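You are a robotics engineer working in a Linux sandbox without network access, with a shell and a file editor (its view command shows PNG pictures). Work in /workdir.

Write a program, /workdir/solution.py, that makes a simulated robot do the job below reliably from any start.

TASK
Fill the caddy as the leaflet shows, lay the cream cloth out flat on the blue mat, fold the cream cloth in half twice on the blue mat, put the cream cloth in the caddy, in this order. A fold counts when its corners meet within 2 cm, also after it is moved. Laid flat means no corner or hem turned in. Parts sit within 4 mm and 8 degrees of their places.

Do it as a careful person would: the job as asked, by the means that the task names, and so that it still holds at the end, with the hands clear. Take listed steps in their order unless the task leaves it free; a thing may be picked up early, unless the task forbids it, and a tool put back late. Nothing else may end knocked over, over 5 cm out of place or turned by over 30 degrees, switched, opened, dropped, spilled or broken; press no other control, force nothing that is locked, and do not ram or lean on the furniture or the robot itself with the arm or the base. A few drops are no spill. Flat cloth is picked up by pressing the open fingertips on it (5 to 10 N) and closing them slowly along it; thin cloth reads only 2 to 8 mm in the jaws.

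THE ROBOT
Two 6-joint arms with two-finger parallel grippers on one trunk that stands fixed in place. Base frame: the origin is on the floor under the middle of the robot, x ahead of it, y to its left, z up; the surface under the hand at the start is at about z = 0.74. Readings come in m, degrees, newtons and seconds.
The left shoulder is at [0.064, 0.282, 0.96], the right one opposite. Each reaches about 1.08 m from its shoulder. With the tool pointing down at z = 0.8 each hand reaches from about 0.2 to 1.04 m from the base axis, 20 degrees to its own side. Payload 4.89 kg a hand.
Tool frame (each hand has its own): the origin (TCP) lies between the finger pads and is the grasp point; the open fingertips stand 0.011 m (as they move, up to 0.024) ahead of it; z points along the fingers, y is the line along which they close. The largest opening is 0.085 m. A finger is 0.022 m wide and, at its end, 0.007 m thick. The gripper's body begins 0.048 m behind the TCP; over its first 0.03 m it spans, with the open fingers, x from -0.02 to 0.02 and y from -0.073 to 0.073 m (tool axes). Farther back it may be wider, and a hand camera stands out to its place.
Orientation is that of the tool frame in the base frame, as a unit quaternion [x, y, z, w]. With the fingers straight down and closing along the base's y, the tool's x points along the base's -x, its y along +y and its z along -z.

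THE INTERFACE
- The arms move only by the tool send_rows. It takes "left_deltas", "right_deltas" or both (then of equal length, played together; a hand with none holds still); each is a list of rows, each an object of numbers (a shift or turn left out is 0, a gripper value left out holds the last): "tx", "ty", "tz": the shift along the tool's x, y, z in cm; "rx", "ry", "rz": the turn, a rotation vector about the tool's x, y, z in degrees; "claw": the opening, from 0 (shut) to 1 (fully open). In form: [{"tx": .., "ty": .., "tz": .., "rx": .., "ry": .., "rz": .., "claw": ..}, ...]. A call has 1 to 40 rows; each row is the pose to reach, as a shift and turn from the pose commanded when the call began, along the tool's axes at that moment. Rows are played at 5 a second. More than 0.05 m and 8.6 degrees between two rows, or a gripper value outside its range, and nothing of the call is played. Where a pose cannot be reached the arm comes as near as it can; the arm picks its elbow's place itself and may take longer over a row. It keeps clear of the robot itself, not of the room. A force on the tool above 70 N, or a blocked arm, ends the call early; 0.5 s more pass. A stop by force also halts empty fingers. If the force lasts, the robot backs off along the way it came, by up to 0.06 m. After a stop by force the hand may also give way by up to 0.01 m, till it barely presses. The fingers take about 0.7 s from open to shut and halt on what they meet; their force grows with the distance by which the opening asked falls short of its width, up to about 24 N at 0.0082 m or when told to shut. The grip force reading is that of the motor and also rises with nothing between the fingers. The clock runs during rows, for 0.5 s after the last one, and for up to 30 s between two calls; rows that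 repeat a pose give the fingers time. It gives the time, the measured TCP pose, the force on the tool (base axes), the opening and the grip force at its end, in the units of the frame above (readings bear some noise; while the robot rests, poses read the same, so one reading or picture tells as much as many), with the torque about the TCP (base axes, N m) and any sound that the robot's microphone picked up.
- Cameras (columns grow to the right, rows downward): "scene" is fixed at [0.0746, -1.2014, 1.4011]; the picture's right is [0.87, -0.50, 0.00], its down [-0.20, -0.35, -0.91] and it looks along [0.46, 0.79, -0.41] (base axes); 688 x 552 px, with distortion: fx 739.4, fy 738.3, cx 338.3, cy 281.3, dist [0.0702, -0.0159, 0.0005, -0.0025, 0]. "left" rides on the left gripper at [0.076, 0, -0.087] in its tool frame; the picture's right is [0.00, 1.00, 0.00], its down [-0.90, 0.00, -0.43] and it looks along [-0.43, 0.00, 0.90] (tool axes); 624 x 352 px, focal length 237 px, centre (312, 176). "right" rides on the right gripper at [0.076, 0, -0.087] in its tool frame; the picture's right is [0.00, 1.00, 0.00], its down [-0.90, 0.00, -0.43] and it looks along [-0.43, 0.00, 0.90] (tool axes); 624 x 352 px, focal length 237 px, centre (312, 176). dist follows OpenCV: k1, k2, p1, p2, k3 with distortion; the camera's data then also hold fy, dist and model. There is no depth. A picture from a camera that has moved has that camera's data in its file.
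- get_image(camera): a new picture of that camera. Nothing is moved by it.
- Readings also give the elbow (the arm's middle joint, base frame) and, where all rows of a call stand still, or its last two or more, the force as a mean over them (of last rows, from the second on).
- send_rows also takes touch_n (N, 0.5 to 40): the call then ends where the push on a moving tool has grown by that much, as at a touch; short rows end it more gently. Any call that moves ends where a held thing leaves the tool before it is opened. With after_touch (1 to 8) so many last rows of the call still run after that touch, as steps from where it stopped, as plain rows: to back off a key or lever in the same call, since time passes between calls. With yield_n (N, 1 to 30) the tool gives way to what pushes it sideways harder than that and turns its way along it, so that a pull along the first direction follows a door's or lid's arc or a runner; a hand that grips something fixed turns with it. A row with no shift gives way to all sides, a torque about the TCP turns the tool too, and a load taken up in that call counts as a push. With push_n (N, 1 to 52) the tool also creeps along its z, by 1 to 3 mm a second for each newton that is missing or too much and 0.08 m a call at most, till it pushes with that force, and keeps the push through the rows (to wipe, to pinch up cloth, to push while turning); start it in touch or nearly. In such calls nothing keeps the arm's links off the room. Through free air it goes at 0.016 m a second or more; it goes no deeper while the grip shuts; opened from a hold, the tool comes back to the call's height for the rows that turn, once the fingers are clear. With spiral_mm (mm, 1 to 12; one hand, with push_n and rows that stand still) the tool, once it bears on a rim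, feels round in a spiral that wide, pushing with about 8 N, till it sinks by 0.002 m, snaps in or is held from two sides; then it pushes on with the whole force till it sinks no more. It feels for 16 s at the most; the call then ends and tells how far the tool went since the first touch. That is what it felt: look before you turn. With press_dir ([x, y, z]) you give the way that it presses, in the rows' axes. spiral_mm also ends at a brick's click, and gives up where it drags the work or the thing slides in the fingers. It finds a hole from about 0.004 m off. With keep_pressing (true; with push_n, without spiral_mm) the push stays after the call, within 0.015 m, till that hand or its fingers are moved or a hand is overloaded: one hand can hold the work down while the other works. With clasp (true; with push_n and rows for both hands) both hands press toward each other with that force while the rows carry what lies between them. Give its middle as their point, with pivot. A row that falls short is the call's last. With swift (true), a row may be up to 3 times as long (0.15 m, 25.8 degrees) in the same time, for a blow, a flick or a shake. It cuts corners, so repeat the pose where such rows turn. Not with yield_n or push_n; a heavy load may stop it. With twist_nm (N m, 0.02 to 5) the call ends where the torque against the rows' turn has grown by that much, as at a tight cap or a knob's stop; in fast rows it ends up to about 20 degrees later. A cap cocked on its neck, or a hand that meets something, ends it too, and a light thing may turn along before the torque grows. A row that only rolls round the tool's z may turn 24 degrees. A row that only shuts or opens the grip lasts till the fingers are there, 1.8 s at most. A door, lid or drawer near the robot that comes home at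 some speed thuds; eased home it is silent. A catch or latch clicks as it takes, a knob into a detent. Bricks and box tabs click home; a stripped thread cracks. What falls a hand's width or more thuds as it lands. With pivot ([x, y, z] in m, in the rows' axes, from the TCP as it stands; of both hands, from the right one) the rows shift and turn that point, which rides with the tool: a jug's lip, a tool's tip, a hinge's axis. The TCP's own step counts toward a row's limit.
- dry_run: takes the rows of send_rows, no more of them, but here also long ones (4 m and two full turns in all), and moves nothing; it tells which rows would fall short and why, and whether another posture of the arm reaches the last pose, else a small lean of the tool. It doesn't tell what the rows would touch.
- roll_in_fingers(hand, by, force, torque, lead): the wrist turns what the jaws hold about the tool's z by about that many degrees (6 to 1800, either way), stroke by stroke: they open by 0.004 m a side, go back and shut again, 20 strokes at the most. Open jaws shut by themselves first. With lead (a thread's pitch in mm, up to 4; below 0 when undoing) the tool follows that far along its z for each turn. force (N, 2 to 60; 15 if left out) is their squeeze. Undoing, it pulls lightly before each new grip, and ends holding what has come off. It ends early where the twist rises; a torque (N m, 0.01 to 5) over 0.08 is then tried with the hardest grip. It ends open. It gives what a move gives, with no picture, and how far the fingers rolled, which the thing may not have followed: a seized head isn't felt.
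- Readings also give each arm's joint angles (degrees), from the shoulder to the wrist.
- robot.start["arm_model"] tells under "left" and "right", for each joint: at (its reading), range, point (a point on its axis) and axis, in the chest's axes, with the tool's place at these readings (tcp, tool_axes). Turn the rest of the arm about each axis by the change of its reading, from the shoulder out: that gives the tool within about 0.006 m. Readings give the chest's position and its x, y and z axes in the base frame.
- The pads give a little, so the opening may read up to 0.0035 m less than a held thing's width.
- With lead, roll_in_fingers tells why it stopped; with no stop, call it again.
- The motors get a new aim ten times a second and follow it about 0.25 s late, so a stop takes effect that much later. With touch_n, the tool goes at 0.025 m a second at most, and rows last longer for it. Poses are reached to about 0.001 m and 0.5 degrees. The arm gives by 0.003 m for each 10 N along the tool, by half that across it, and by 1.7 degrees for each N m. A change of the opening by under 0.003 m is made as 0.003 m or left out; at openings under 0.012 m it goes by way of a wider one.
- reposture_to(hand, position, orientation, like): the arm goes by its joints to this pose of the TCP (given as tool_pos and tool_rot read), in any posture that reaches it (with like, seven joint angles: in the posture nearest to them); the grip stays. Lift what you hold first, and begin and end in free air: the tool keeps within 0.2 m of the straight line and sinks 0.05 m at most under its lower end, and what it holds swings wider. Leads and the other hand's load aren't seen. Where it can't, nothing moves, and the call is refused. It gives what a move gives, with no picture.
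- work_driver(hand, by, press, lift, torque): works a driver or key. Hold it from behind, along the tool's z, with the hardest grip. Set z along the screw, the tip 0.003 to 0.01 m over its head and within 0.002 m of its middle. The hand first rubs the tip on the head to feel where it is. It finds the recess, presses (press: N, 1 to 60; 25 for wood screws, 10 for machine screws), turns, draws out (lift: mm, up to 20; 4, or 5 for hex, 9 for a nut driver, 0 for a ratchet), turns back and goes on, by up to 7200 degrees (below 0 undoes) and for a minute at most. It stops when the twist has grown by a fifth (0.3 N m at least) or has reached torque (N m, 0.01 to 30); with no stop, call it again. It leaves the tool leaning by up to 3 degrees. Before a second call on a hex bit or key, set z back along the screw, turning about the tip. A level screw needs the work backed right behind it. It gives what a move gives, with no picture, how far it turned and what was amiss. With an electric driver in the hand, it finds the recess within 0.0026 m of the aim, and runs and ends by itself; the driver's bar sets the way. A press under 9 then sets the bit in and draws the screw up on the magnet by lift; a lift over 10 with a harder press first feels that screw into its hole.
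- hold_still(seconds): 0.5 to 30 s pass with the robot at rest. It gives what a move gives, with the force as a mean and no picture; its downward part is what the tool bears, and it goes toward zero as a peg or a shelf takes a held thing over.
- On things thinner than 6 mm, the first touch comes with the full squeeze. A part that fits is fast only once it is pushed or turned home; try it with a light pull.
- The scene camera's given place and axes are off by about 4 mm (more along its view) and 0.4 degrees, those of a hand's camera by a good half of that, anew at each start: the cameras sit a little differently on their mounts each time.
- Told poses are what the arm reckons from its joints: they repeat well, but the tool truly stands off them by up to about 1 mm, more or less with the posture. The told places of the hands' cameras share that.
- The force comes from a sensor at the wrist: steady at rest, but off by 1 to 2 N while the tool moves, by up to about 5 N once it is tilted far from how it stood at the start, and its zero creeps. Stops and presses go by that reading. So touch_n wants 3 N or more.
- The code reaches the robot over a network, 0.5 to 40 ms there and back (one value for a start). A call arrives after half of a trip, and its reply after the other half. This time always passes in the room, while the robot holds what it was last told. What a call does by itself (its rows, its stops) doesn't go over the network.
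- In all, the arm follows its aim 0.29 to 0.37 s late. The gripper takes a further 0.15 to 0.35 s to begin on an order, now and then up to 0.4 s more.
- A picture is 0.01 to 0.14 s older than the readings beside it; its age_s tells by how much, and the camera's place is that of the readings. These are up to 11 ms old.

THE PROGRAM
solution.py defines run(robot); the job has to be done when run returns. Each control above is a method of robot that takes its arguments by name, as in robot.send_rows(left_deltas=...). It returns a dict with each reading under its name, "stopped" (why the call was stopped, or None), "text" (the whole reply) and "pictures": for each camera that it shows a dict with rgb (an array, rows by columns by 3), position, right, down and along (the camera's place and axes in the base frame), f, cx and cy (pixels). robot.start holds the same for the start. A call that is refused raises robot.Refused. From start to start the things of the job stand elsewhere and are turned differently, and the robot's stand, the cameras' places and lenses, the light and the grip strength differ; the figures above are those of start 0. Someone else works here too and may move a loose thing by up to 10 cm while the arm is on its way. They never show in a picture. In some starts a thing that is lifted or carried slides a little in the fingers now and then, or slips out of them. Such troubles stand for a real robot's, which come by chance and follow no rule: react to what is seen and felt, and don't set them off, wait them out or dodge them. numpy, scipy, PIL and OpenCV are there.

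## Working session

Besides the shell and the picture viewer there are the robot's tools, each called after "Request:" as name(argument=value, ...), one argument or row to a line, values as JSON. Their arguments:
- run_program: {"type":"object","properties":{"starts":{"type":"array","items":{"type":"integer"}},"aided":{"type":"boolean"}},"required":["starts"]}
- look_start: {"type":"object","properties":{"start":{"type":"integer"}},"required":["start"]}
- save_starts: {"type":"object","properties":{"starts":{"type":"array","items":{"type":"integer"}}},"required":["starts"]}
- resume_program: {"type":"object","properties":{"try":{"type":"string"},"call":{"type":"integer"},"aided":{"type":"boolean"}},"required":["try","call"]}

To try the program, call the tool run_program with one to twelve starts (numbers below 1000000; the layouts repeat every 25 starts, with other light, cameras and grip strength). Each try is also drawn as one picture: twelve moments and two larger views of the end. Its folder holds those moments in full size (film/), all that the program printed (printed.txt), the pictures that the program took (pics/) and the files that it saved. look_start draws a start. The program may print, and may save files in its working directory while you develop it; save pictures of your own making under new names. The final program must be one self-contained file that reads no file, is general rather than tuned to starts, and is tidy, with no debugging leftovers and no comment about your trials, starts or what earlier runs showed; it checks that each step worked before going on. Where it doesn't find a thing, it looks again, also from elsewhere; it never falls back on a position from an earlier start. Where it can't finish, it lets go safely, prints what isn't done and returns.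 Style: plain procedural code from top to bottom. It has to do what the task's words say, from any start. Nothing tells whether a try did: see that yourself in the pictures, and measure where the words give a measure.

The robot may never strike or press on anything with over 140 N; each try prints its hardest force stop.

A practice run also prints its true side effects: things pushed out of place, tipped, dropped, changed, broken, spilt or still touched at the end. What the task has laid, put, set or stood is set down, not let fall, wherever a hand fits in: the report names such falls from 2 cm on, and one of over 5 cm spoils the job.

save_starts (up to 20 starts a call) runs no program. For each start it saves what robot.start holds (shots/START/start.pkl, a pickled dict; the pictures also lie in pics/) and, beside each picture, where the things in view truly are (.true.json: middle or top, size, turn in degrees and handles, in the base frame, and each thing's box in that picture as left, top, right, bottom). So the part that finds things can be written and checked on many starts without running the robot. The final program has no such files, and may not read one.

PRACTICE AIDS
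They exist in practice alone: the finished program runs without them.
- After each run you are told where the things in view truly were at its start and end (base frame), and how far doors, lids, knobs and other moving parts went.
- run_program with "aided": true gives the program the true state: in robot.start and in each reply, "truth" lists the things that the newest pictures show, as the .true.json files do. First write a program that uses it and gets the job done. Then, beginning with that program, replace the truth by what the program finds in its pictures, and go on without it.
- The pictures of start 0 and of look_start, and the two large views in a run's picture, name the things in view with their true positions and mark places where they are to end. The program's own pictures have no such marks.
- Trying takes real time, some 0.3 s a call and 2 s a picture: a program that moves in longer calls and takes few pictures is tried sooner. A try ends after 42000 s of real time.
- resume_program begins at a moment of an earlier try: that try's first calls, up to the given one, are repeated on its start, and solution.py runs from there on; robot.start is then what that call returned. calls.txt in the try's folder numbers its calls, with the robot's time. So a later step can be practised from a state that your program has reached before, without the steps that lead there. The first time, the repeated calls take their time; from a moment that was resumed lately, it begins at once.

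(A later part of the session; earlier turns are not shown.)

```bash
cd /workdir && cat src/10_head.py src/40_motion.py src/60_cloth.py src/90_run.py
```

```text
"""Fills the ironing caddy, lays the cloth flat on the mat, folds it twice and puts it in the caddy."""
from collections import namedtuple

import cv2
import numpy as np
from scipy.optimize import least_squares
from scipy.spatial.transform import Rotation as Rot

UP = np.array([0.0, 0.0, 1.0])
TABLE_Z, MAT_Z = 0.740, 0.744
MAT_HALF = np.array([0.18, 0.21])
CLOTH_SIZE = np.array([0.282, 0.340])
LEAFLET_HALF, LEAFLET_SLOPE = 0.21, np.array([0.45, 0.0, 0.893])
FULL_OPEN, PINCH = 0.085, 0.034
HANDS = {'left': 1, 'right': -1}

# The caddy, from the middle of its underside.
CADDY_HALF = np.array([0.15, 0.13])
RIM_Z, FLOOR_Z, PEG_Z = 0.035, 0.005, 0.0637
BIN_MIDDLE = np.array([-0.037, 0.0, FLOOR_Z])
BIN_HALF = np.array([0.107, 0.124])
HOLES = [((0.108, 0.094, RIM_Z), 0.022), ((0.108, 0.034, RIM_Z), 0.013), ((0.108, -0.028, RIM_Z), 0.018)]
PEG, PEG_RADIUS = np.array([0.111, -0.0914, 0.0]), 0.0153

# A part is a body of revolution made of convex pieces, each a list of (height, radius) in mm.
# grip: height of the TCP on it; seat: its foot's place in the caddy; mouth: the height at which it enters.
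Part = namedtuple('Part', 'name colours pieces height radius grip seat mouth')
PARTS = BOTTLE, STICK, BRUSH, ROLL, STOPPER = [
    Part('starch bottle', ('blue', 'white'),
         [[(0, 20.7), (84.8, 20.8), (89.8, 19.2), (100, 12)], [(104, 13.3), (124.5, 13.3), (126, 12)]],
         0.126, 0.021, 0.084, (0.108, 0.094, FLOOR_Z), RIM_Z),
    Part('stain stick', ('yellow',), [[(0, 10), (1.8, 11.7), (63, 11.7)], [(63, 12.2), (90.7, 12.2), (92.2, 10.7)]],
         0.092, 0.012, 0.075, (0.108, 0.034, FLOOR_Z), RIM_Z),
    Part('clothes brush', ('brown', 'dark'),
         [[(0, 13), (3.6, 16.5), (32, 16.5), (45, 11.7)], [(45, 11.7), (62, 11.7)],
          [(62, 11.7), (72.6, 17.8), (81.8, 17.8)], [(81.8, 17.2), (105.6, 20.4)]],
         0.106, 0.020, 0.085, (0.108, -0.028, FLOOR_Z), RIM_Z),
    Part('lint roll', ('green',), [[(0, 23), (100, 23)], [(99.5, 16), (99.6, 16)]],
         0.100, 0.023, 0.080, PEG + UP * FLOOR_Z, PEG_Z),
    Part('stopper', ('orange',), [[(0, 14), (14, 14)], [(14, 23.5), (23.5, 23.5), (25, 22)]],
         0.025, 0.0235, 0.036, PEG + UP * (FLOOR_Z + 0.086), FLOOR_Z + 0.100),
]
ROLL_GRIP = 0.0405  # The roll is a soft tube: squeezed harder than to this opening, it no longer fits its peg.

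# Means and spreads of log(red/green), log(blue/green) and log brightness relative to the table's.
COLOURS = {
    'table': ((0.42, -0.10, 0.0), (0.07, 0.07, 0.45)),
    'mat': ((-0.20, 0.18, 0.0), (0.06, 0.06, 0.45)),
    'cloth': ((0.05, -0.17, 0.6), (0.05, 0.05, 0.40)),
    'white': ((0.02, -0.06, 0.7), (0.05, 0.05, 0.40)),
    'dark': ((0.02, -0.05, -0.8), (0.07, 0.09, 0.55)),
    'blue': ((-0.50, 0.40, -0.2), (0.13, 0.10, 0.45)),
    'yellow': ((0.26, -1.35, -0.1), (0.10, 0.38, 0.50)),
    'brown': ((0.47, -0.46, -0.7), (0.10, 0.13, 0.40)),
    'green': ((-0.37, -0.30, -0.1), (0.10, 0.10, 0.60)),
    'orange': ((0.70, -0.80, 0.1), (0.12, 0.20, 0.45)),
}

# What the program has learnt so far: the robot, its last reply, the cameras' corrections, mat and caddy.
S = {}


class Trouble(Exception):
    """A step did not work; the message says how."""


# ---------------------------------------------------------------- geometry

def unit(v):
    v = np.asarray(v, float)
    return v / np.linalg.norm(v)


def at(xy, z):
    return np.array([xy[0], xy[1], z], float)


def turn(axis, degrees):
    return Rot.from_euler(axis, degrees, degrees=True)


def down(yaw=0.0, lean=0.0, roll=0.0):
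    """Fingers down, closing along y; lean points them toward +x, roll toward +y, then yaw turns all that."""
    return turn('z', yaw) * turn('x', roll) * turn('y', 180 - lean)


def ahead(opening):
    """How far the fingertips stand ahead of the TCP."""
    return 0.024 - 0.013 * (opening / FULL_OPEN) ** 2.6


def heading(v):
    return np.degrees(np.arctan2(v[1], v[0]))


def grid(*axes):
    return np.stack(np.meshgrid(*axes, indexing='ij'), -1)




# ---------------------------------------------------------------- moving

def reading(hand, name):
    return np.array(S['now'][f'{hand}_{name}'], float)


def pose(hand):
    return reading(hand, 'tool_pos'), Rot.from_quat(reading(hand, 'tool_rot'))


def width(hand):
    return float(reading(hand, 'gripper_width'))


def play(paths, **options):
    """Plays rows of (place, rotation, opening) for one or both hands. Tells whether it ended on a touch."""
    count = max(len(path) for path in paths.values())
    for first in range(0, count, 40):
        for hand, path in paths.items():
            tcp, axes = pose(hand)
            options[hand + '_deltas'] = rows = []
            for k in range(first, min(first + 40, count)):
                place, rot, opening = path[min(k, len(path) - 1)]
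                place = within_reach(hand, place, rot, 0)
                numbers = *axes.inv().apply(place - tcp) * 100, *(axes.inv() * rot).as_rotvec(degrees=True)
                rows.append(dict(zip(('tx', 'ty', 'tz', 'rx', 'ry', 'rz'), map(float, numbers))))
                if opening is not None:
                    rows[-1]['claw'] = float(np.clip(opening / FULL_OPEN, 0, 1))
        try:
            S['now'] = S['robot'].send_rows(**options)
        except S['robot'].Refused as refusal:
            raise Trouble(f'a move was refused: {refusal}')
        stopped = S['now']['stopped']
        if stopped and 'as much as was asked' in stopped:
            return True
        if stopped:
            raise Trouble(stopped)
    return False


def move(goals, step=0.045, **options):
    """Takes one or both hands along straight lines through lists of (place, rotation, opening).

    None keeps a value. Tells whether the move ended on a touch."""
    paths = {hand: [(*pose(hand), None)] for hand in goals}
    for k in range(max(len(way) for way in goals.values())):
        legs = {}
        for hand, way in goals.items():
            (start, before, _), (place, rot, opening) = paths[hand][-1], way[min(k, len(way) - 1)]
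            turns = [(down().inv() * r).as_rotvec(degrees=True) for r in (before, before if rot is None else rot)]
            legs[hand] = np.array([start, start if place is None else place]), np.array(turns), opening
        count = 1 + int(max(max(np.linalg.norm(places[1] - places[0]) / step, np.linalg.norm(turns[1] - turns[0]) / 8)
                            for places, turns, _ in legs.values()))
        for hand, (places, turns, opening) in legs.items():
            paths[hand] += [(place, down() * Rot.from_rotvec(twist, degrees=True), opening) for place, twist
                            in zip(np.linspace(*places, count + 1)[1:], np.linspace(*turns, count + 1)[1:])]
    if play({hand: path[1:] for hand, path in paths.items()}, **options):
        return True
    for hand, path in paths.items():
        miss = (pose(hand)[0] - path[-1][0])[:2 if 'push_n' in options else 3]
        if np.linalg.norm(miss) > 0.012:
            log('short', hand, miss, S['now']['text'][:300])
            raise Trouble(f'the {hand} hand fell short of its goal')
    return False


def stay(hand, opening, rows=3):
    return [(*pose(hand), opening)] * rows


def way_to(hand, place, rot, opening, height=0.94):
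    """Waypoints that lead up, across in front of the leaflet, and down to a pose."""
    start = pose(hand)[0]
    if np.linalg.norm((place - start)[:2]) < 0.02 and (pose(hand)[1].inv() * rot).magnitude() < 0.1:
        return [(place, rot, opening)]
    first, last = (at(p, max(p[2], height)) for p in (start, place))
    front = S['mat'][0] + 0.16 if 'mat' in S else np.inf
    before, after = (np.minimum(p, (front, np.inf, np.inf)) for p in (first, last))
    return [(first, None, None), (before, None, opening), (after, rot, opening), (last, rot, opening),
            (place, rot, opening)]


def send(hand, place, rot, opening=FULL_OPEN):
    """Takes a hand to a pose and the other one out of its way."""
    other = 'left' if hand == 'right' else 'right'
    goals = {hand: way_to(hand, place, rot, opening)}
    side = HANDS[other]
    if side * (pose(other)[0][1] - place[1]) < 0.33 or pose(other)[0][2] < 0.92:
        y = side * max(side * pose(other)[0][1], side * place[1] + 0.36)
        goals[other] = way_to(other, np.array([0.56, np.clip(y, -0.62, 0.52), 0.98]), down(), FULL_OPEN)
    move(goals)


def look(hand):
    reply = S['robot'].get_image(camera=hand)
    dump(hand, reply)  # DEV
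    return prepared(reply['pictures'][hand], width(hand), S['mount'][hand])


def look_from(hand, place, rot):
    send(hand, within_reach(hand, place, rot), rot)
    return look(hand)


def reach_left(hand, place, rot):
    """By how much the arm could stretch further at this pose; below 0 where it is out of reach."""
    side, fingers = HANDS[hand], rot.apply(UP)
    wrist = place - 0.242 * fingers - (0.06, 0.42 * side, 0.96)
    bearing = np.arctan2(wrist[1], wrist[0]) + side * np.arcsin(0.133 / max(np.hypot(*wrist[:2]), 0.14))
    across = np.array([-np.sin(bearing), np.cos(bearing), 0])
    return 0.817 - np.linalg.norm(wrist - across * (wrist @ across) - 0.1 * unit(np.cross(fingers, across)))


def within_reach(hand, place, rot, spare=0.008):
    """The place, drawn in toward the arm as far as it has to be."""
    for _ in range(10):
        lack = spare - reach_left(hand, place, rot)
        if lack <= 0:
            break
        place = place - (lack + 0.0005) * unit(at(place[:2] - (0.06, 0.42 * HANDS[hand]), 0))
    return place


def hand_points(opening):
    """Points on the outside of the fingers, the gripper's body and the camera, in the tool's axes."""
    half = opening / 2
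    flank = [(half, ahead(opening)), (half + 0.008, ahead(opening)), (half + 0.016, -0.015), (half + 0.03, -0.035),
             (0.073, -0.05), (0.06, -0.09)]
    return np.array([(x, side * y, z) for side in (-1, 1) for x in (-0.011, 0.011) for y, z in flank]
                    + [(x, 0, z) for x in (-0.04, 0.04) for z in (-0.08, -0.14, -0.2)]
                    + [(x, y, z) for x, z in ((0.06, -0.08), (0.095, -0.075)) for y in (-0.025, 0, 0.025)])


def clearance(points, skip=None):
    """How far the nearest of the points is from the leaflet, the caddy, a heap of cloth and the parts but skip."""
    points = points.reshape(-1, 3)
    place, rot = S['caddy']
    local = rot.inv().apply(points - place)
    outside = (np.abs(local[:, :2]) - CADDY_HALF).max(1)
    inside = (BIN_HALF - np.abs(local - BIN_MIDDLE)[:, :2]).min(1)
    gaps = [from_leaflet(points), np.max([outside, inside, local[:, 2] - RIM_Z], 0).min()]
    if area_of(S['cloth']) < 0.7 * CLOTH_SIZE.prod():
        low, high = at(S['cloth'].min(0), 0), at(S['cloth'].max(0), TABLE_Z + 0.05)
        gaps.append(np.maximum(low - points, points - high).max(1).min())
    for part in PARTS:
        if part is not skip and part.name in S['parts']:
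            place, rot = S['parts'][part.name]
            x, y, z = rot.inv().apply(points - place).T
            gaps.append(np.max([np.hypot(x, y) - part.radius, z - part.height, -z], 0).min())
    return min(gaps)


# ---------------------------------------------------------------- handling cloth

def fingertips(hand, tip, rot, opening):
    """The waypoint that sets the fingertips down on a place. The hand tilts in the pads' plane if it has to reach."""
    ways = []
    for tilt in (0, 5, -5, 10, -10, 15, -15, 20, -20, 25, -25, 30, -30, 35, -35):
        axes = rot * turn('y', tilt)
        place = tip - axes.apply(UP * ahead(opening)) + UP * 0.011 * abs(axes.apply((1, 0, 0))[2])
        ways.append((min(reach_left(hand, place, axes), 0.012), place, axes))
    return *max(ways, key=lambda way: way[0])[1:], opening


def tip_of(hand):
    tcp, axes = pose(hand)
    return tcp + axes.apply(UP * ahead(width(hand)))


def cloth_floor(xy):
    """The height of flat cloth under a fingertip at this place."""
    return 0.001 + (MAT_Z if on_mat(xy, 0.012) else TABLE_Z)


def press(spots, opening, force):
    """Presses fingertips on the cloth; spots gives a place and a rotation for each hand."""
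    goals = {hand: fingertips(hand, at(xy, cloth_floor(xy)), rot, opening) for hand, (xy, rot) in spots.items()}
    move({hand: [(place + UP * rise, rot, opening) for rise in (0.04, 0.012, 0.003)]
          for hand, (place, rot, _) in goals.items()})
    for _ in range(6):
        play({hand: stay(hand, opening) for hand in spots}, push_n=force)
        if all(reading(hand, 'contact_force')[2] > 0.6 * force for hand in spots):
            return
    raise Trouble('the fingertips did not meet the cloth')


def holds_cloth(hand):
    return 0.0008 < width(hand) < 0.014 and reading(hand, 'finger_force') > 3


def check_hold(hands):
    if not all(holds_cloth(hand) for hand in hands):
        raise Trouble('the cloth is not in the fingers')


def pinch(spots):
    """Pinches up a ridge of cloth with each hand."""
    press(spots, PINCH, 7)
    play({hand: sum((stay(hand, opening, 1) for opening in (0.027, 0.020, 0.014)), []) + stay(hand, 0.004, 3)
          for hand in spots}, push_n=7)
    log('  5mm', [(width(h), reading(h, 'finger_force')) for h in spots])
    play({hand: stay(hand, 0, 3) for hand in spots})
    log('  pinched', [(width(h), reading(h, 'finger_force'), reading(h, 'contact_force')) for h in spots])
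    for _ in range(3):
        weak = [hand for hand in spots if reading(hand, 'finger_force') < 15]
        if weak:
            play({hand: stay(hand, 0.013, 1) + stay(hand, 0.004, 1) for hand in weak})
            play({hand: stay(hand, 0, 1) for hand in weak})
            log('  AGAIN', [(width(h), reading(h, 'finger_force'), reading(h, 'contact_force')) for h in spots])
    check_hold(spots)


def drag(spots, shifts, force=4):
    """Presses shut fingertips on the cloth and draws them along, but never from the table against the mat's edge."""
    press({hand: (xy, fingertips(hand, at(xy + shifts[hand], TABLE_Z), rot, 0)[1]) for hand, (xy, rot) in spots.items()},
          0, force)
    goals = {}
    for hand in spots:
        way = np.linspace(0, 1, 30)[:, None] * at(shifts[hand], 0)
        blocked = on_mat(tip_of(hand) + way, 0.013) & ~on_mat(tip_of(hand), 0.009)
        goals[hand] = [(pose(hand)[0] + way[max(np.argmax(blocked) - 1, 0) if blocked.any() else -1], None, None)]
    move(goals, step=0.008, push_n=force)
    move({hand: [(pose(hand)[0] + UP * 0.04, None, None)] for hand in spots})


def side_by_side(x, y, z, spread, lean=0.0, opening=0.0):
    """Waypoints for both hands, closing along x with their cameras outward."""
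    return {hand: fingertips(hand, np.array([x, y + side * spread / 2, z]), turn('y', -lean) * down(-90 * side), opening)
            for hand, side in HANDS.items()}


def together(*stages, **options):
    """Takes the hands through stages, each of which holds a waypoint for each hand."""
    return move({hand: [stage[hand] for stage in stages] for hand in stages[0]}, **options)


def see_cloth(middle):
    """The cloth's outline from both hands' cameras."""
    views = side_by_side(middle[0], middle[1], 0.93, 0.24, opening=FULL_OPEN)
    move({hand: way_to(hand, *view) for hand, view in views.items()})
    outline = cloth_outline(*[look(hand) for hand in HANDS])
    if outline is None:
        raise Trouble('the cloth is not where it was')
    S['cloth'] = outline
    log('  cloth', area_of(outline), cloth_report(corners_of(outline)))
    return outline


# ---------------------------------------------------------------- laying the cloth flat

def stretch(outline):
    """Draws the far corners of a crumpled cloth away from the rest and from each other."""
    corners = corners_of(outline)
    x = corners[[0, 3], 0].mean() + CLOTH_SIZE[0]
    y = S['mat'][1] - CLOTH_SIZE[1] / 2 if on_mat(corners[1:3], -0.02).all() else corners[1, 1] + 0.005
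    goals = {'right': (x, y), 'left': (x, y + CLOTH_SIZE[1])}
    starts = {'right': corners[1], 'left': corners[2]}
    drag({hand: (starts[hand] - (0.014, 0.02 * side), down(-90 * side)) for hand, side in HANDS.items()},
         {hand: goals[hand] - starts[hand] for hand in HANDS}, 6)


def lay_out(outline):
    """Hangs the cloth from its far corners and draws it onto the mat."""
    inset, margin = 0.045, 0.024
    _, right, left, _ = corners_of(outline)
    along = unit(left - right)
    outward = np.array([along[1], -along[0]])
    pinch({hand: (corner - outward * inset - along * side * margin, down(heading(outward) - 90 * side))
           for (hand, side), corner in zip(HANDS.items(), (left, right))})
    (x, y), spread = np.mean([tip_of(hand) for hand in HANDS], 0)[:2], np.linalg.norm(tip_of('left') - tip_of('right'))
    full = CLOTH_SIZE[1] - 2 * margin - 0.003
    hang, flap = CLOTH_SIZE[0] - inset - PINCH / 2, inset - PINCH / 2
    near, middle = S['mat'][:2] - (MAT_HALF[0] + 0.005, 0)
    together({hand: (pose(hand)[0] + UP * 0.03, None, 0) for hand in HANDS},
             side_by_side(x - 0.06, y, 0.77 + hang, min(spread, full)),
             side_by_side(near - 0.03, middle, 0.77 + hang, full), step=0.035)
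    log('  hang', cloth_report())
    check_hold(HANDS)
    end = near + hang + 0.01
    together(*[side_by_side(x, middle, z, full) for x, z in
               ((near - 0.02, MAT_Z + hang), (end - 0.07, 0.80), (end, 0.80))], step=0.025)
    together(side_by_side(end - 0.012, middle, MAT_Z + flap, full), side_by_side(end - 0.035, middle, 0.753, full),
             step=0.01)
    move({hand: stay(hand, 0.03) + [(pose(hand)[0] + UP * 0.06, None, None)] for hand in HANDS})


def smooth(outline):
    """Draws the far corners outward, which opens the pinched ridges."""
    corners = corners_of(outline)
    spots, shifts = {}, {}
    for (hand, side), corner in zip(HANDS.items(), corners[[2, 1]]):
        edge = edge_at(outline, corner - (0.05, side * 0.022), np.array([1.0, 0]))
        spots[hand] = edge - (0.012, 0), down(-90 * side)
        goal = max(corners[[0, 3], 0].max() + CLOTH_SIZE[0] + 0.005, S['mat'][0] + 0.125)
        shifts[hand] = np.array([goal - edge[0], 0.003 * side])
    drag(spots, shifts)


def is_flat(outline):
    corners = corners_of(outline)
    sides = np.linalg.norm(corners - np.roll(corners, 1, 0), axis=1)
    log('  sides', sides * 1000)
    return (np.abs(sides - np.tile(CLOTH_SIZE[::-1], 2)) < 0.009).all() and area_of(outline) > 0.92 * CLOTH_SIZE.prod()


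def lay_flat():
    locate_cloth()
    outline = see_cloth(S['cloth'].mean(0) + (0.03, 0))
    for _ in range(2):
        if area_of(outline) < 0.65 * CLOTH_SIZE.prod():
            stretch(outline)
            outline = see_cloth(outline.mean(0) + (0.05, 0.04))
        lay_out(outline)
        outline = see_cloth(S['mat'])
        for _ in range(2):
            smooth(outline)
            outline = see_cloth(S['mat'])
            if is_flat(outline):
                return outline
    raise Trouble('the cloth does not lie flat')


# ---------------------------------------------------------------- folding the cloth

def first_fold(outline):
    """Lifts the cloth by its middle line and lays it down doubled, the open edge toward the robot."""
    corners = corners_of(outline)
    ends = {'right': corners[:2].mean(0), 'left': corners[2:].mean(0)}
    along = unit(ends['left'] - ends['right'])
    pinch({hand: (edge_at(outline, ends[hand], side * along) - side * 0.018 * along, down(heading(along) - 90 - 90 * side))
           for hand, side in HANDS.items()})
    log('  mid', cloth_report(), [tip_of(h) - S['mat'] for h in HANDS])
    (x, y), spread = np.mean([tip_of(hand) for hand in HANDS], 0)[:2], np.linalg.norm(tip_of('left') - tip_of('right'))
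    hang, near, middle = (CLOTH_SIZE[0] - PINCH) / 2, S['mat'][0] - 0.18, S['mat'][1]
    together(side_by_side(x, y, 0.76 + hang, spread), side_by_side(near - 0.03, middle, 0.76 + hang, spread), step=0.03)
    log('  hang', cloth_report())
    check_hold(HANDS)
    end = near + hang + 0.02
    together(*[side_by_side(x, middle, z, spread, lean) for x, z, lean in
               ((near - 0.01, MAT_Z + hang, 0), (end - 0.05, 0.79, -15), (end, 0.753, -30))], step=0.015)
    log('  laid', cloth_report())
    together(*[side_by_side(x, middle, z, spread, lean, 0.015) for x, z, lean in
               [(end, 0.753, -30)] * 2 + [(end + 0.03, 0.78, -30), (end + 0.03, 0.82, -20)]], step=0.015)


def in_line(hands, y, z, roll=0.0, opening=0.0):
    """Waypoints for both hands one behind the other, closing along y; hands gives each one's x and lean."""
    return {hand: fingertips(hand, np.array([x, y, z]), down(0, lean, roll), opening) for hand, (x, lean) in hands.items()}


def second_fold(outline):
    """Lifts the doubled cloth by its middle and lays it down, the ends toward the caddy."""
    corners = corners_of(outline)
    middle = corners.mean(0)
    near, far = (edge_at(outline, middle, np.array([sign, 0]))[0] for sign in (-1, 1))
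    hang, y = (CLOTH_SIZE[1] - PINCH) / 2, corners[[0, 3], 1].mean() - 0.007
    A, a, B, b = S['V2']  # DEV
    plans = []
    for first, second in (('left', 'right'), ('right', 'left')):
        hands = {first: (near + a, A), second: (far - b, B)}
        for start in S['mat'][1] + np.arange(-0.17, 0, 0.02):
            stages = (start - 0.02, 0.92, 0), (start + hang + 0.04, 0.756, -20), (start + hang + 0.06, 0.84, -10)
            reach = min(reach_left(hand, (x, y, z) - down(0, lean, roll).apply(UP * ahead(0)), down(0, lean, roll))
                        for hand, (x, lean) in hands.items() for y, z, roll in stages)
            plans.append((min(reach, 0.03), hands, start))
    _, hands, start = max(plans, key=lambda plan: plan[0])
    log('  plan', _, hands, start - S['mat'][1], 'near', near - S['mat'][0], 'width', far - near)
    together({hand: fingertips(hand, np.array([x + (0.03 if lean < 0 else -0.03), y + 0.13 * HANDS[hand], 0.9]), down(0, lean), PINCH)
              for hand, (x, lean) in hands.items()}, in_line(hands, y, 0.80, opening=PINCH))
    pinch({hand: ((x, y), down(0, lean)) for hand, (x, lean) in hands.items()})
    log('  mid', cloth_report(), [tip_of(h) - S['mat'] for h in HANDS])
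    together(in_line(hands, y, 0.765 + hang), in_line(hands, start - 0.02, 0.765 + hang), step=0.02)
    log('  hang', cloth_report())
    check_hold(HANDS)
    end = start + hang + 0.04
    together(in_line(hands, start, MAT_Z + hang), in_line(hands, end - 0.07, 0.79, -10), in_line(hands, end, 0.755, -20),
             step=0.012)
    log('  laid', cloth_report())
    together(*[in_line(hands, y, z, roll, 0.02) for y, z, roll in
               [(end, 0.755, -20)] * 2 + [(end + 0.02, 0.785, -20), (end + 0.02, 0.84, -10)]], step=0.015)
    move({hand: [(at(pose(hand)[0] + (0, 0.12 * side, 0), 0.94), None, None)] for hand, side in HANDS.items()})


# ---------------------------------------------------------------- putting the cloth in the caddy

def gather_end(edge):
    """Takes all layers at the folded cloth's end: one finger stands on the cloth, the other pushes the edges up to it."""
    gap, roll = 0.06, 2
    press({'right': (edge + (0, gap / 2 - 0.006), down(0, 0, roll))}, gap, 8)
    for _ in range(4):
        force, torque = reading('right', 'contact_force'), reading('right', 'torque')
        lopsided = (torque[0] - 0.02 * force[1]) / force[2] / (gap / 2 + 0.003)
        log('  lopsided', roll, lopsided)
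        if abs(lopsided) < 0.5:
            break
        roll += np.sign(lopsided)
        play({'right': [(pose('right')[0], down(0, 0, roll), gap)] * 4}, push_n=8)
    tcp, axes = pose('right')
    play({'right': [(tcp + (0, (gap - opening) / 2, 0), axes, opening)
                    for opening in np.r_[np.linspace(gap, 0.016, 6)[1:], 0.016, 0.016]]}, push_n=8)
    play({'right': [(pose('right')[0] + (0, 0.002, 0), axes, 0.001)] * 5}, push_n=3)
    log('  4mm', width('right'), reading('right', 'finger_force'))
    log('  gathered', width('right'), reading('right', 'finger_force'), cloth_report())
    check_hold(['right'])


def stow(outline):
    """Draws the folded cloth by its end over the caddy's wall and lays it in the bin."""
    corners = corners_of(outline)
    inset = 0.05
    edge = edge_at(outline, np.array([corners[0, 0] + inset, corners[:, 1].mean()]), np.array([0, -1.0]))
    send('right', at(edge, 0.86), down(), 0.06)
    gather_end(edge)
    place, rot = S['caddy']
    middle = place + rot.apply(BIN_MIDDLE)

    def over_bin(y, z, roll=0, opening=0.0):
        return fingertips('right', at(middle + rot.apply((inset - 0.07, y, 0)), z), rot * down(0, 0, roll), opening)

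    move({'right': [(pose('right')[0] + (0, -0.01, 0.024), None, 0), over_bin(0.17, 0.81, 10), over_bin(0.10, 0.81, 10),
                    over_bin(0.03, 0.79, 10)]}, step=0.015)
    log('  over', cloth_report())
    check_hold(['right'])
    z, end = S['V3']  # DEV
    move({'right': [over_bin(-0.02, 0.775, 10), over_bin(end, z)]}, step=0.015)
    log('  laid', width('right'), reading('right', 'finger_force'), cloth_report())
    move({'right': [over_bin(end, z, 0, 0.016)] * 2
          + [over_bin(end + 0.008 - opening / 2, z, 0, opening) for opening in (0.026, 0.036, 0.046, 0.056, 0.056)]
          + [over_bin(end - 0.02, z, 0, 0.056) for z in (0.79, 0.85)]}, step=0.015)
    look_from('right', middle + (0.02, 0, 0.17), down(0, -20))
    log('  END', cloth_report())


# ---------------------------------------------------------------- the job

def run(robot):
    S.clear()
    S.update(robot=robot, now=robot.start, mount={hand: np.zeros(6) for hand in HANDS}, parts={}, filled=0)
    try:
        survey()
        fill_caddy()
        lay_flat()
    except Trouble as trouble:
        log('GAVE UP', trouble)
        print('Not done:', trouble)
```

```bash
cd /workdir && cat src/20_vision.py src/30_findparts.py src/35_findcloth.py
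```

```text
# ---------------------------------------------------------------- pictures

def colour_maps(rgb):
    """For each colour, how likely each pixel is to have it. Table and mat tell the cast and the exposure."""
    logs = np.log(cv2.GaussianBlur(rgb, (0, 0), 0.8) + 4)
    tint = np.dstack([logs[..., 0] - logs[..., 1], logs[..., 2] - logs[..., 1], logs.mean(-1)])
    cast = np.vstack([tint[::3, ::3].reshape(-1, 3) - COLOURS[name][0] for name in ('table', 'mat')])
    cast = cast[np.hypot(cast[:, 0], cast[:, 1]) < 0.13]
    tint -= np.median(cast, 0) if len(cast) > 300 else (0, 0, 4.3)
    like = {name: (1 + (((tint - np.float32(mean)) / np.float32(spread)) ** 2).sum(-1) / 8) ** -5 / np.prod(spread)
            for name, (mean, spread) in COLOURS.items()}
    total = sum(like.values()) + 0.02
    return {name: (value / total).astype(np.float32) for name, value in like.items()}, tint


def clear_of_fingers(pic, opening):
    """1 where the picture is not hidden by the hand's own fingers, else 0."""
    rows, columns = pic['rgb'].shape[:2]
    tip = np.array([0.011 - 0.076, opening / 2, ahead(opening) + 0.087])
    depth = tip @ (-0.43, 0, 0.90)
    u, v = pic['f'] * tip[1] / depth, pic['cy'] + pic['f'] * (tip @ (-0.90, 0, -0.43)) / depth
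    mask = np.ones((rows, columns), np.float32)
    for side in (-1, 1):
        finger = [(u - 6, v - 9), (u + 26, v - 9), (u + 52, v + 26), (u + 112, v + 38), (columns / 2, rows - 12),
                  (columns / 2, rows), (0, rows), (0, rows - 24), (u - 6, rows - 24)]
        cv2.fillPoly(mask, [np.int32([(pic['cx'] + side * a, b) for a, b in finger])], 0)
    return mask


def prepared(raw, opening, mount):
    """A camera's picture with what is derived from it; mount corrects the camera's place and axes."""
    rgb = np.asarray(raw['rgb'], np.float32)
    pic = dict(rgb=rgb, f=raw['f'], cx=raw['cx'] - 0.5, cy=raw['cy'] - 0.5, position=np.array(raw['position']),
               axes=Rot.from_matrix(np.array([raw['right'], raw['down'], raw['along']]).T).as_matrix())
    pic['smooth'] = cv2.GaussianBlur(rgb, (0, 0), 0.7)
    du, dv = (cv2.Sobel(pic['smooth'], -1, *order) / 8 for order in ((1, 0), (0, 1)))
    edges = np.dstack([(du * du - dv * dv).sum(-1), 2 * (du * dv).sum(-1)])
    pic['edges'] = cv2.GaussianBlur(edges / ((du * du + dv * dv).sum(-1, keepdims=True) + 30), (0, 0), 0.7)
    pic['maps'], pic['tint'] = colour_maps(rgb)
    pic['clear'] = clear_of_fingers(pic, opening)
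    return remounted(pic, mount)


def remounted(pic, mount):
    return dict(pic, position=pic['position'] + pic['axes'] @ mount[:3],
                axes=pic['axes'] @ Rot.from_rotvec(mount[3:]).as_matrix())


def project(pic, points):
    d = (points - pic['position']) @ pic['axes']
    return d[..., :2] * (pic['f'] / np.maximum(d[..., 2:], 1e-3)) + (pic['cx'], pic['cy'])


def back_project(pic, uv, z):
    uv = np.asarray(uv, float)
    rays = np.concatenate([uv - (pic['cx'], pic['cy']), np.full_like(uv[..., :1], pic['f'])], -1) @ pic['axes'].T
    return pic['position'] + rays * (z - pic['position'][2]) / np.minimum(rays[..., 2:], -1e-3)


def sample(image, uv):
    """The image's values at an array of pixel places with two leading axes; 0 outside the picture."""
    return cv2.remap(image, np.clip(uv, -9, 9999).astype(np.float32), None, cv2.INTER_LINEAR)


def edge_scores(pic, segments, shifts):
    """For each shift, the share of the segments that then lie along an edge in the picture."""
    ends = project(pic, segments)
    along = ends[:, 1] - ends[:, 0]
    u, v = (along / np.maximum(np.linalg.norm(along, axis=1, keepdims=True), 1e-6)).T
    edges = sample(pic['edges'] * pic['clear'][..., None], project(pic, segments.mean(1) + shifts[:, None]))
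    return (edges[..., 0] * (v * v - u * u) - 2 * edges[..., 1] * u * v).mean(1)


def edge_offsets(pic, uv, normals, reach):
    """How far along its normal the clearest edge lies from each pixel place, and how far to trust it."""
    steps = np.arange(-reach - 1, reach + 1.1, 0.5)
    lines = uv[:, None] + normals[:, None] * steps[:, None]
    colours = sample(pic['smooth'], lines)
    change = np.linalg.norm(colours[:, 2:] - colours[:, :-2], axis=-1)
    best = 1 + np.argmax((change * np.exp(-0.5 * (steps[1:-1] / reach) ** 2))[:, 1:-1], 1)
    before, peak, after = (change[np.arange(len(uv)), best + k] for k in (-1, 0, 1))
    offsets = steps[best + 1] + 0.25 * (before - after) / np.minimum(before - 2 * peak + after, -1e-6)
    seen = (sample(pic['clear'], lines).min(1) > 0.99) & (peak >= np.maximum(before, after))
    return np.where(seen, offsets, 0), np.clip(peak / 10, 0, 1) * seen


def fit_edges(pics, outline, place, rot, slack, pivot=None, frame=Rot.identity(), mount_slack=(0, 0), reach=5):
    """Moves a model until its outline lies on the pictures' edges.

    outline(pic, place, rot) gives short segments in the model's own axes. slack holds the shifts (m) and
    turns (degrees) to be expected along the frame's axes, mount_slack those of the camera on its mount.
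    Gives the place, the rotation, the camera's correction and the share of the outline that fits."""
    scale = np.r_[slack[:3], np.radians(slack[3:]), [mount_slack[0]] * 3, [np.radians(mount_slack[1])] * 3]
    pivot = place if pivot is None else pivot

    def moved(x):
        step = x * scale
        twist = Rot.from_rotvec(frame.apply(step[3:6]))
        return pivot + twist.apply(place - pivot) + frame.apply(step[:3]), twist * rot, step[6:]

    def misses(x):
        p, r, mount = moved(x)
        return np.concatenate([((project(remounted(pic, mount), p + r.apply(points)) - uv) * normals).sum(1)
                               for pic, points, uv, normals in found])

    x, trust = np.zeros(12), np.zeros(0)
    for width in (reach, (reach + 2) / 2, 2, 2):
        p, r, mount = moved(x)
        found, trusts = [], []
        for pic in pics:
            view = remounted(pic, mount)
            segments = outline(view, p, r)
            ends = project(view, p + segments @ r.as_matrix().T)
            along = ends[:, 1] - ends[:, 0]
            normals = along[:, ::-1] * (1, -1) / np.maximum(np.linalg.norm(along, axis=1, keepdims=True), 1e-6)
            offsets, sure = edge_offsets(view, ends.mean(1), normals, width)
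            shown = sample(view['clear'], ends.mean(1)[None])[0] > 0.99
            found.append((pic, segments.mean(1)[shown], (ends.mean(1) + normals * offsets[:, None])[shown],
                          normals[shown]))
            trusts.append(sure[shown])
        trust = np.concatenate(trusts)
        if trust.sum() < 10:
            return place, rot, np.zeros(6), 0.0
        for _ in range(3):
            weights = np.sqrt(trust / (1 + (misses(x) / (0.25 * width)) ** 2))
            x = least_squares(lambda y: np.r_[misses(y) * weights, y], x, method='lm', max_nfev=40).x
    return *moved(x), float(np.mean((np.abs(misses(x)) < 1) & (trust > 0.2)))


# ---------------------------------------------------------------- finding the mat, the leaflet and the caddy

def segments_of(points):
    return np.stack([points[:-1], points[1:]], 1)


def circle(middle, radius, count=48):
    angles = np.linspace(0, 2 * np.pi, count + 1)
    return np.asarray(middle) + radius * np.stack([np.cos(angles), np.sin(angles), 0 * angles], 1)


def rectangle_sides(half, z, inset):
    """The four sides as (outward normal, points along it)."""
    sides = []
    for k in (0, 1):
        for sign in (-1, 1):
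            normal, along = np.eye(3)[k] * sign, np.eye(3)[1 - k]
            run = np.linspace(inset - half[1 - k], half[1 - k] - inset, 40)
            sides.append((normal, normal * half[k] + along * run[:, None] + UP * z))
    return sides


def best_match(pic, evidence, points, wanted, places, yaws):
    """The place and yaw at which the evidence (-1 to 1) under the points best agrees with what is wanted."""
    evidence = cv2.GaussianBlur(evidence * pic['clear'], (0, 0), 1.0)
    scores = np.array([sample(evidence, project(pic, places[:, None] + turn('z', yaw).apply(points))) @ wanted
                       for yaw in yaws]) / np.abs(wanted).sum()
    k, i = np.unravel_index(np.argmax(scores), scores.shape)
    return places[i], turn('z', yaws[k]), scores[k, i]


def border_points(half, z, gap):
    sides = rectangle_sides(half, z, 0.015)
    inner, outer = (np.vstack([run[::4] + normal * shift for normal, run in sides]) for shift in (-gap, gap))
    return np.vstack([inner, outer]), np.r_[np.ones(len(inner)), -np.ones(len(outer))]


def mat_outline(pic, place, rot):
    return np.vstack([segments_of(run) for _, run in rectangle_sides(MAT_HALF, 0, 0.01)])


def find_mat(pic):
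    """The middle of the mat's top, or None."""
    places = grid(np.arange(0.45, 0.95, 0.004), np.arange(-0.35, 0.3, 0.004), [MAT_Z]).reshape(-1, 3)
    place, rot, score = best_match(pic, 2 * pic['maps']['mat'] - 1, *border_points(MAT_HALF, 0, 0.005), places, [0])
    place, _, _, share = fit_edges([pic], mat_outline, place, rot, (0.005, 0.005, 0, 0, 0, 0))
    return place if score > 0.4 and share > 0.4 else None


def find_leaflet(pic):
    """The middle of the leaflet's lower edge and its rotation, or None."""
    up_the_face = LEAFLET_SLOPE * np.linspace(0.01, 0.15, 8)[:, None]
    lower, sides = np.outer(np.linspace(-0.2, 0.2, 21), (0, 1, 0)), []
    for sign in (-1, 1):
        sides.append([up_the_face + (0, sign * (LEAFLET_HALF + gap), 0) for gap in (-0.006, 0.01)])
    inner = np.vstack([lower + LEAFLET_SLOPE * 0.006] + [side[0] for side in sides])
    outer = np.vstack([lower - (0.008, 0, 0)] + [side[1] for side in sides])
    places = at(S['mat'], TABLE_Z) + grid(np.arange(0.16, 0.36, 0.004), np.arange(-0.35, 0.25, 0.006), [0]).reshape(-1, 3)
    evidence = 1 - 2 * (pic['maps']['table'] + pic['maps']['mat'])
    place, rot, score = best_match(pic, evidence, np.vstack([inner, outer]),
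                                   np.r_[np.ones(len(inner)), -np.ones(len(outer))], places, np.arange(-30, 31, 2))
    return (place, rot) if score > 0.4 else None


def from_leaflet(points):
    """How far the nearest of the points is from the leaflet and its stand; below 0 inside."""
    place, rot = S['leaflet']
    x, y, z = rot.inv().apply(points - place).T
    return np.max([z * LEAFLET_SLOPE[0] - x * LEAFLET_SLOPE[2], np.abs(y) - LEAFLET_HALF, z - 0.265], 0).min()


def caddy_outline(pic, place, rot):
    """The rims of the empty holes, the bare peg, and the walls' edges that stand out against the table."""
    eye = rot.inv().apply(pic['position'] - place)
    lines = [circle(middle, radius) for middle, radius in HOLES[S['filled']:]]
    if S['filled'] <= len(HOLES):
        lines.append(circle(PEG + UP * PEG_Z, 0.011))
        toward = (eye - PEG) * (1, 1, 0)
        if np.linalg.norm(toward) > 0.04:
            spread = np.degrees(np.arccos(PEG_RADIUS / np.linalg.norm(toward)))
            lines += [PEG + turn('z', angle).apply(unit(toward)) * PEG_RADIUS + np.outer(np.linspace(0.025, 0.057, 13), UP)
                      for angle in (-spread, spread)]
    lines += [run - UP * RIM_Z * (normal @ (eye - run[0]) > 0)
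              for normal, run in rectangle_sides(CADDY_HALF + 0.0002, RIM_Z, 0.015)]
    return np.vstack([segments_of(line) for line in lines])


def find_caddy(pic, near, span, yaws):
    """The caddy's place and rotation within span of a point, or None."""
    points, wanted = border_points(CADDY_HALF, RIM_Z, 0.006)
    evidence = 1 - 2 * (pic['maps']['table'] + pic['maps']['mat'])
    place, rot = at(near, TABLE_Z), turn('z', np.mean(yaws))
    for step, reach, turns in ((0.006, span, yaws), (0.002, 0.008, None)):
        steps = np.arange(-reach, reach + 1e-6, step)
        turns = heading(rot.apply((1, 0, 0))) + np.arange(-3, 4) if turns is None else turns
        place, rot, score = best_match(pic, evidence, points, wanted, place + grid(steps, steps, [0]).reshape(-1, 3),
                                       turns)
    place, rot, _, share = fit_edges([pic], caddy_outline, place, rot, (0.005, 0.005, 0, 0, 0, 2), reach=7)
    return (place, rot) if score > 0.2 and share > 0.55 else None


# ---------------------------------------------------------------- finding the parts

RINGS = {part.name: [np.vstack([circle((0, 0, z / 1000), r / 1000) for z, r in piece]) for piece in part.pieces]
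         for part in PARTS}


def on_mat(points, margin=0.0):
    return (np.abs(np.asarray(points)[..., :2] - S['mat'][:2]) < MAT_HALF + margin).all(-1)


def floor_at(xy):
    """The height of whatever a thing at this place would rest on."""
    place, rot = S['caddy']
    if (np.abs(rot.inv().apply(at(xy, place[2]) - place)[:2]) < CADDY_HALF).all():
        return place[2] + FLOOR_Z
    return MAT_Z if on_mat(xy) else TABLE_Z


def part_hulls(pic, part, place, rot):
    """The outline of each piece: its points on the part and their pixel places."""
    hulls = []
    for ring in RINGS[part.name]:
        uv = project(pic, place + rot.apply(ring)).astype(np.float32)
        order = cv2.convexHull(uv, returnPoints=False)[:, 0]
        hulls.append((ring[order], uv[order]))
    return hulls


def part_outline(part):
    def outline(pic, place, rot):
        hulls = part_hulls(pic, part, place, rot)
        from_above = rot.inv().apply(pic['position'] - place)[2] > part.height
        segments = []
        for points, uv in hulls:
            others = [] if from_above and uv is hulls[-1][1] else [other for _, other in hulls if other is not uv]
            for k in range(len(uv)):
                count = int(min(np.linalg.norm(uv[k] - uv[k - 1]) / 3, 60)) + 1
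                run, pixels = (np.linspace(line[k - 1], line[k], count + 1) for line in (points, uv))
                segments += [segment for segment, (u, v) in zip(segments_of(run), segments_of(pixels).mean(1))
                             if all(cv2.pointPolygonTest(other, (float(u), float(v)), True) < -0.5 for other in others)]
        return np.array(segments)
    return outline


def part_evidence(pic, part):
    """Above 0 where a pixel has the part's colours, below 0 where it shows the table, mat or cloth."""
    maps = dict(pic['maps'])
    rows, columns = pic['clear'].shape
    floor = back_project(pic, grid(np.arange(rows), np.arange(columns))[..., ::-1], MAT_Z)
    beside_mat = ~on_mat(floor, 0.005)
    maps['blue'], maps['mat'] = maps['blue'] + maps['mat'] * beside_mat, maps['mat'] * ~beside_mat
    place, rot = S['caddy']
    maps['white'] = maps['white'] * (np.abs((floor - place) @ rot.as_matrix())[..., :2] > CADDY_HALF + 0.02).any(-1)
    weights = dict(table=-1, mat=-1, cloth=-0.6, white=-0.5)
    weights.update(zip(part.colours, (1, 0.8)))
    return np.pad(sum(weight * maps[name] for name, weight in weights.items()) * pic['clear'], 200)


def best_shift(pic, part, evidence, place, rot, reach):
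    """The shift in pixels at which the part's shape covers the most evidence, that amount, and the shape's area."""
    hulls = [uv for _, uv in part_hulls(pic, part, place, rot)]
    low, high = np.floor(np.vstack(hulls).min(0)).astype(int), np.ceil(np.vstack(hulls).max(0)).astype(int) + 1
    if (low - reach < -200).any() or (high + reach + 200 > evidence.shape[::-1]).any():
        return np.zeros(2), 0.0, 1.0
    shape = np.zeros((high - low)[::-1], np.float32)
    for uv in hulls:
        cv2.fillConvexPoly(shape, np.int32((uv - low) * 16), 1, shift=4)
    (left, top), (right, bottom) = low + 200 - reach, high + 200 + reach
    _, score, _, spot = cv2.minMaxLoc(cv2.matchTemplate(evidence[top:bottom, left:right], shape, cv2.TM_CCORR))
    return np.array(spot) - reach, score, shape.sum()


def resting(part, middle, rot):
    """The place of the part's foot when it rests, turned by rot, with its middle over a point."""
    lowest = min(rot.apply(ring)[:, 2].min() for ring in RINGS[part.name])
    return at(middle[:2] - rot.apply(UP * part.height / 2)[:2], floor_at(middle) - lowest)


def middle_of(part, place, rot):
    return place + rot.apply(UP * part.height / 2)


def find_part(pic, part, near=None, span=0.15, fallen=False):
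    """The place of the part's foot and its rotation, or None. With fallen, it may also lie or stand on its head."""
    evidence = part_evidence(pic, part)
    own = cv2.morphologyEx(np.uint8(pic['maps'][part.colours[0]] * pic['clear'] > 0.5), cv2.MORPH_OPEN, np.ones((3, 3)))
    _, _, stats, centres = cv2.connectedComponentsWithStats(own)
    spots = [back_project(pic, centres[k], TABLE_Z + part.height / 3)
             for k in 1 + np.argsort(-stats[1:, 4]) if stats[k, 4] > 20]
    spots = [p for p in spots if (np.linalg.norm((p - near)[:2]) < span if near is not None else on_table(p))]
    rots = [Rot.identity()]
    if fallen:
        rots += [turn('x', 180)] + [turn('z', yaw) * turn('y', 90) for yaw in range(0, 360, 15)]
    best = None
    for spot in spots[:3]:
        for rot in rots:
            middle = spot
            for reach in (30, 8, 3):
                place = resting(part, middle, rot)
                shift, score, area = best_shift(pic, part, evidence, place, rot, reach)
                middle = middle_of(part, place, rot)
                middle = back_project(pic, project(pic, middle) + shift, middle[2])
            score *= 1.0 if rot is rots[0] else 0.93
            if score / area > 0.3 and from_leaflet(middle[None]) > 0 and (best is None or score > best[0]):
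                best = score, resting(part, middle, rot), rot
    if best is None:
        return None
    _, place, rot = best
    place, rot, _, share = fit_edges([pic], part_outline(part), place, rot, (0.003, 0.003, 0.0003, 0.3, 0.3, 8),
                                     pivot=middle_of(part, place, rot), reach=3)
    log('   fit', part.name, best[0], share, rot.apply(UP))  # DEV
    return (place, rot) if share > 0.3 else None


def on_table(p):
    return -0.24 < p[0] - S['mat'][0] < 0.47 and -0.8 < p[1] - S['mat'][1] < 0.72


def find_held(pic, part, tool, place, rot):
    """Where a held part really is, given the tool's pose and where the part should be; None if it isn't seen.

    Between the pads it can have slid along the tool's x and z, and tipped about its y."""
    tcp, axes = tool
    pic = dict(pic, clear=np.ones_like(pic['clear']))
    in_shade = project(pic, tcp + axes.apply((-0.5 * part.radius, 0, -0.028)))[1]
    pic['clear'][int(in_shade if part.height - part.grip > 0.028 else -28):] = 0
    outline = part_outline(part)
    kept = fit_edges([pic], outline, place, rot, (0.0005, 0.0005, 0.0002, 0.3, 0.2, 0), pivot=tcp, frame=axes, reach=2)
    segments = outline(pic, *kept[:2])
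    foot = kept[0] + segments[segments[..., 2].max(1) < 0.004] @ kept[1].as_matrix().T
    log('   foot', edge_scores(pic, foot, np.zeros((1, 3)))[0] if len(foot) else 0, kept[3])
    if kept[3] > 0.2 and (len(foot) < 5 or edge_scores(pic, foot, np.zeros((1, 3)))[0] > 0.3):
        return kept[:2]
    segments = place + outline(pic, place, rot) @ rot.as_matrix().T
    shifts = grid(np.arange(-0.008, 0.0081, 0.001), [0], np.arange(-0.006, 0.03, 0.001)).reshape(-1, 3)
    best = (-np.inf,)
    for tip in np.arange(-24, 25, 1.5):
        twist = Rot.from_rotvec(axes.apply((0, tip, 0)), degrees=True)
        scores = edge_scores(pic, tcp + (segments - tcp) @ twist.as_matrix().T, axes.apply(shifts))
        scores -= 0.06 * np.tanh(np.abs(shifts) @ (200, 0, 60) + abs(tip) / 10)
        k = np.argmax(scores)
        if scores[k] > best[0]:
            best = scores[k], tcp + twist.apply(place - tcp) + axes.apply(shifts[k]), twist * rot
    place, rot, _, share = fit_edges([pic], outline, *best[1:], (0.001, 0.0005, 0.001, 0.7, 1, 0),
                                     pivot=tcp, frame=axes, reach=3)
    log('   SLID in hand', best[0], share)
    return (place, rot) if share > 0.3 else None


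def without(pic, part, place, rot):
    """The picture with a part's shape counted as hidden."""
    clear = pic['clear'].copy()
    for _, uv in part_hulls(pic, part, place, rot):
        cv2.fillConvexPoly(clear, np.int32(uv), 0)
        cv2.polylines(clear, [np.int32(uv)], True, 0, 7)
    return dict(pic, clear=clear)


def seat_of(part):
    place, rot = S['caddy']
    return place + rot.apply(part.seat)


def is_seated(pic, part):
    shift, score, area = best_shift(pic, part, part_evidence(pic, part), seat_of(part), Rot.identity(), 0)
    log('seated?', part.name, score / area)
    return score / area > 0.15


# ---------------------------------------------------------------- finding the cloth

def cloth_outline(*pics):
    """The outline of the cloth on the table and the mat, as points a millimetre apart; None if it isn't seen.

    Each place is judged from the nearest camera that sees it."""
    points = S['mat'] + grid(np.arange(-0.215, 0.3, 0.001), np.arange(-0.23, 0.62, 0.001), [0.001])[:, :, 0]
    covers, distances = [], []
    for pic in pics:
        uv = project(pic, points)
        maps = {name: sample(values * pic['clear'], uv) for name, values in pic['maps'].items()}
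        stripes = maps['table'] + maps['orange'] + maps['brown'] + 0.5 * maps['white']
        covers.append(maps['cloth'] + stripes * on_mat(points, -0.003))
        distances.append(np.linalg.norm(points - pic['position'], axis=-1) + (sample(pic['clear'], uv) < 0.99))
    cover = np.choose(np.argmin(distances, 0), covers)
    mask = cv2.morphologyEx(np.uint8(cover > 0.5), cv2.MORPH_OPEN, np.ones((3, 3)))
    mask = cv2.morphologyEx(mask, cv2.MORPH_CLOSE, cv2.getStructuringElement(cv2.MORPH_ELLIPSE, (25, 25)))
    contours, _ = cv2.findContours(mask, cv2.RETR_EXTERNAL, cv2.CHAIN_APPROX_NONE)
    contour = max(contours, key=cv2.contourArea, default=None)
    if contour is None or cv2.contourArea(contour) < 5000:
        return None
    return points[contour[:, 0, 1], contour[:, 0, 0], :2]


def area_of(outline):
    return cv2.contourArea(np.float32(outline))


def corners_of(outline):
    """The near right, far right, far left and near left corner of an outline."""
    slant = (cv2.minAreaRect(np.float32(outline))[2] + 45) % 90 - 45
    diagonals = turn('z', slant).apply([(-1, -1, 0), (1, -1, 0), (1, 1, 0), (-1, 1, 0)])[:, :2]
    return np.array([outline[reach > reach.max() - 0.0008].mean(0) for reach in diagonals @ outline.T])


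def edge_at(outline, point, direction):
    """The outermost place at which a line from a point in some direction meets the outline."""
    along, across = (outline - point) @ direction, (outline - point) @ (-direction[1], direction[0])
    return point + direction * along[np.abs(across) < max(0.003, np.abs(across).min() + 0.001)].max()
```

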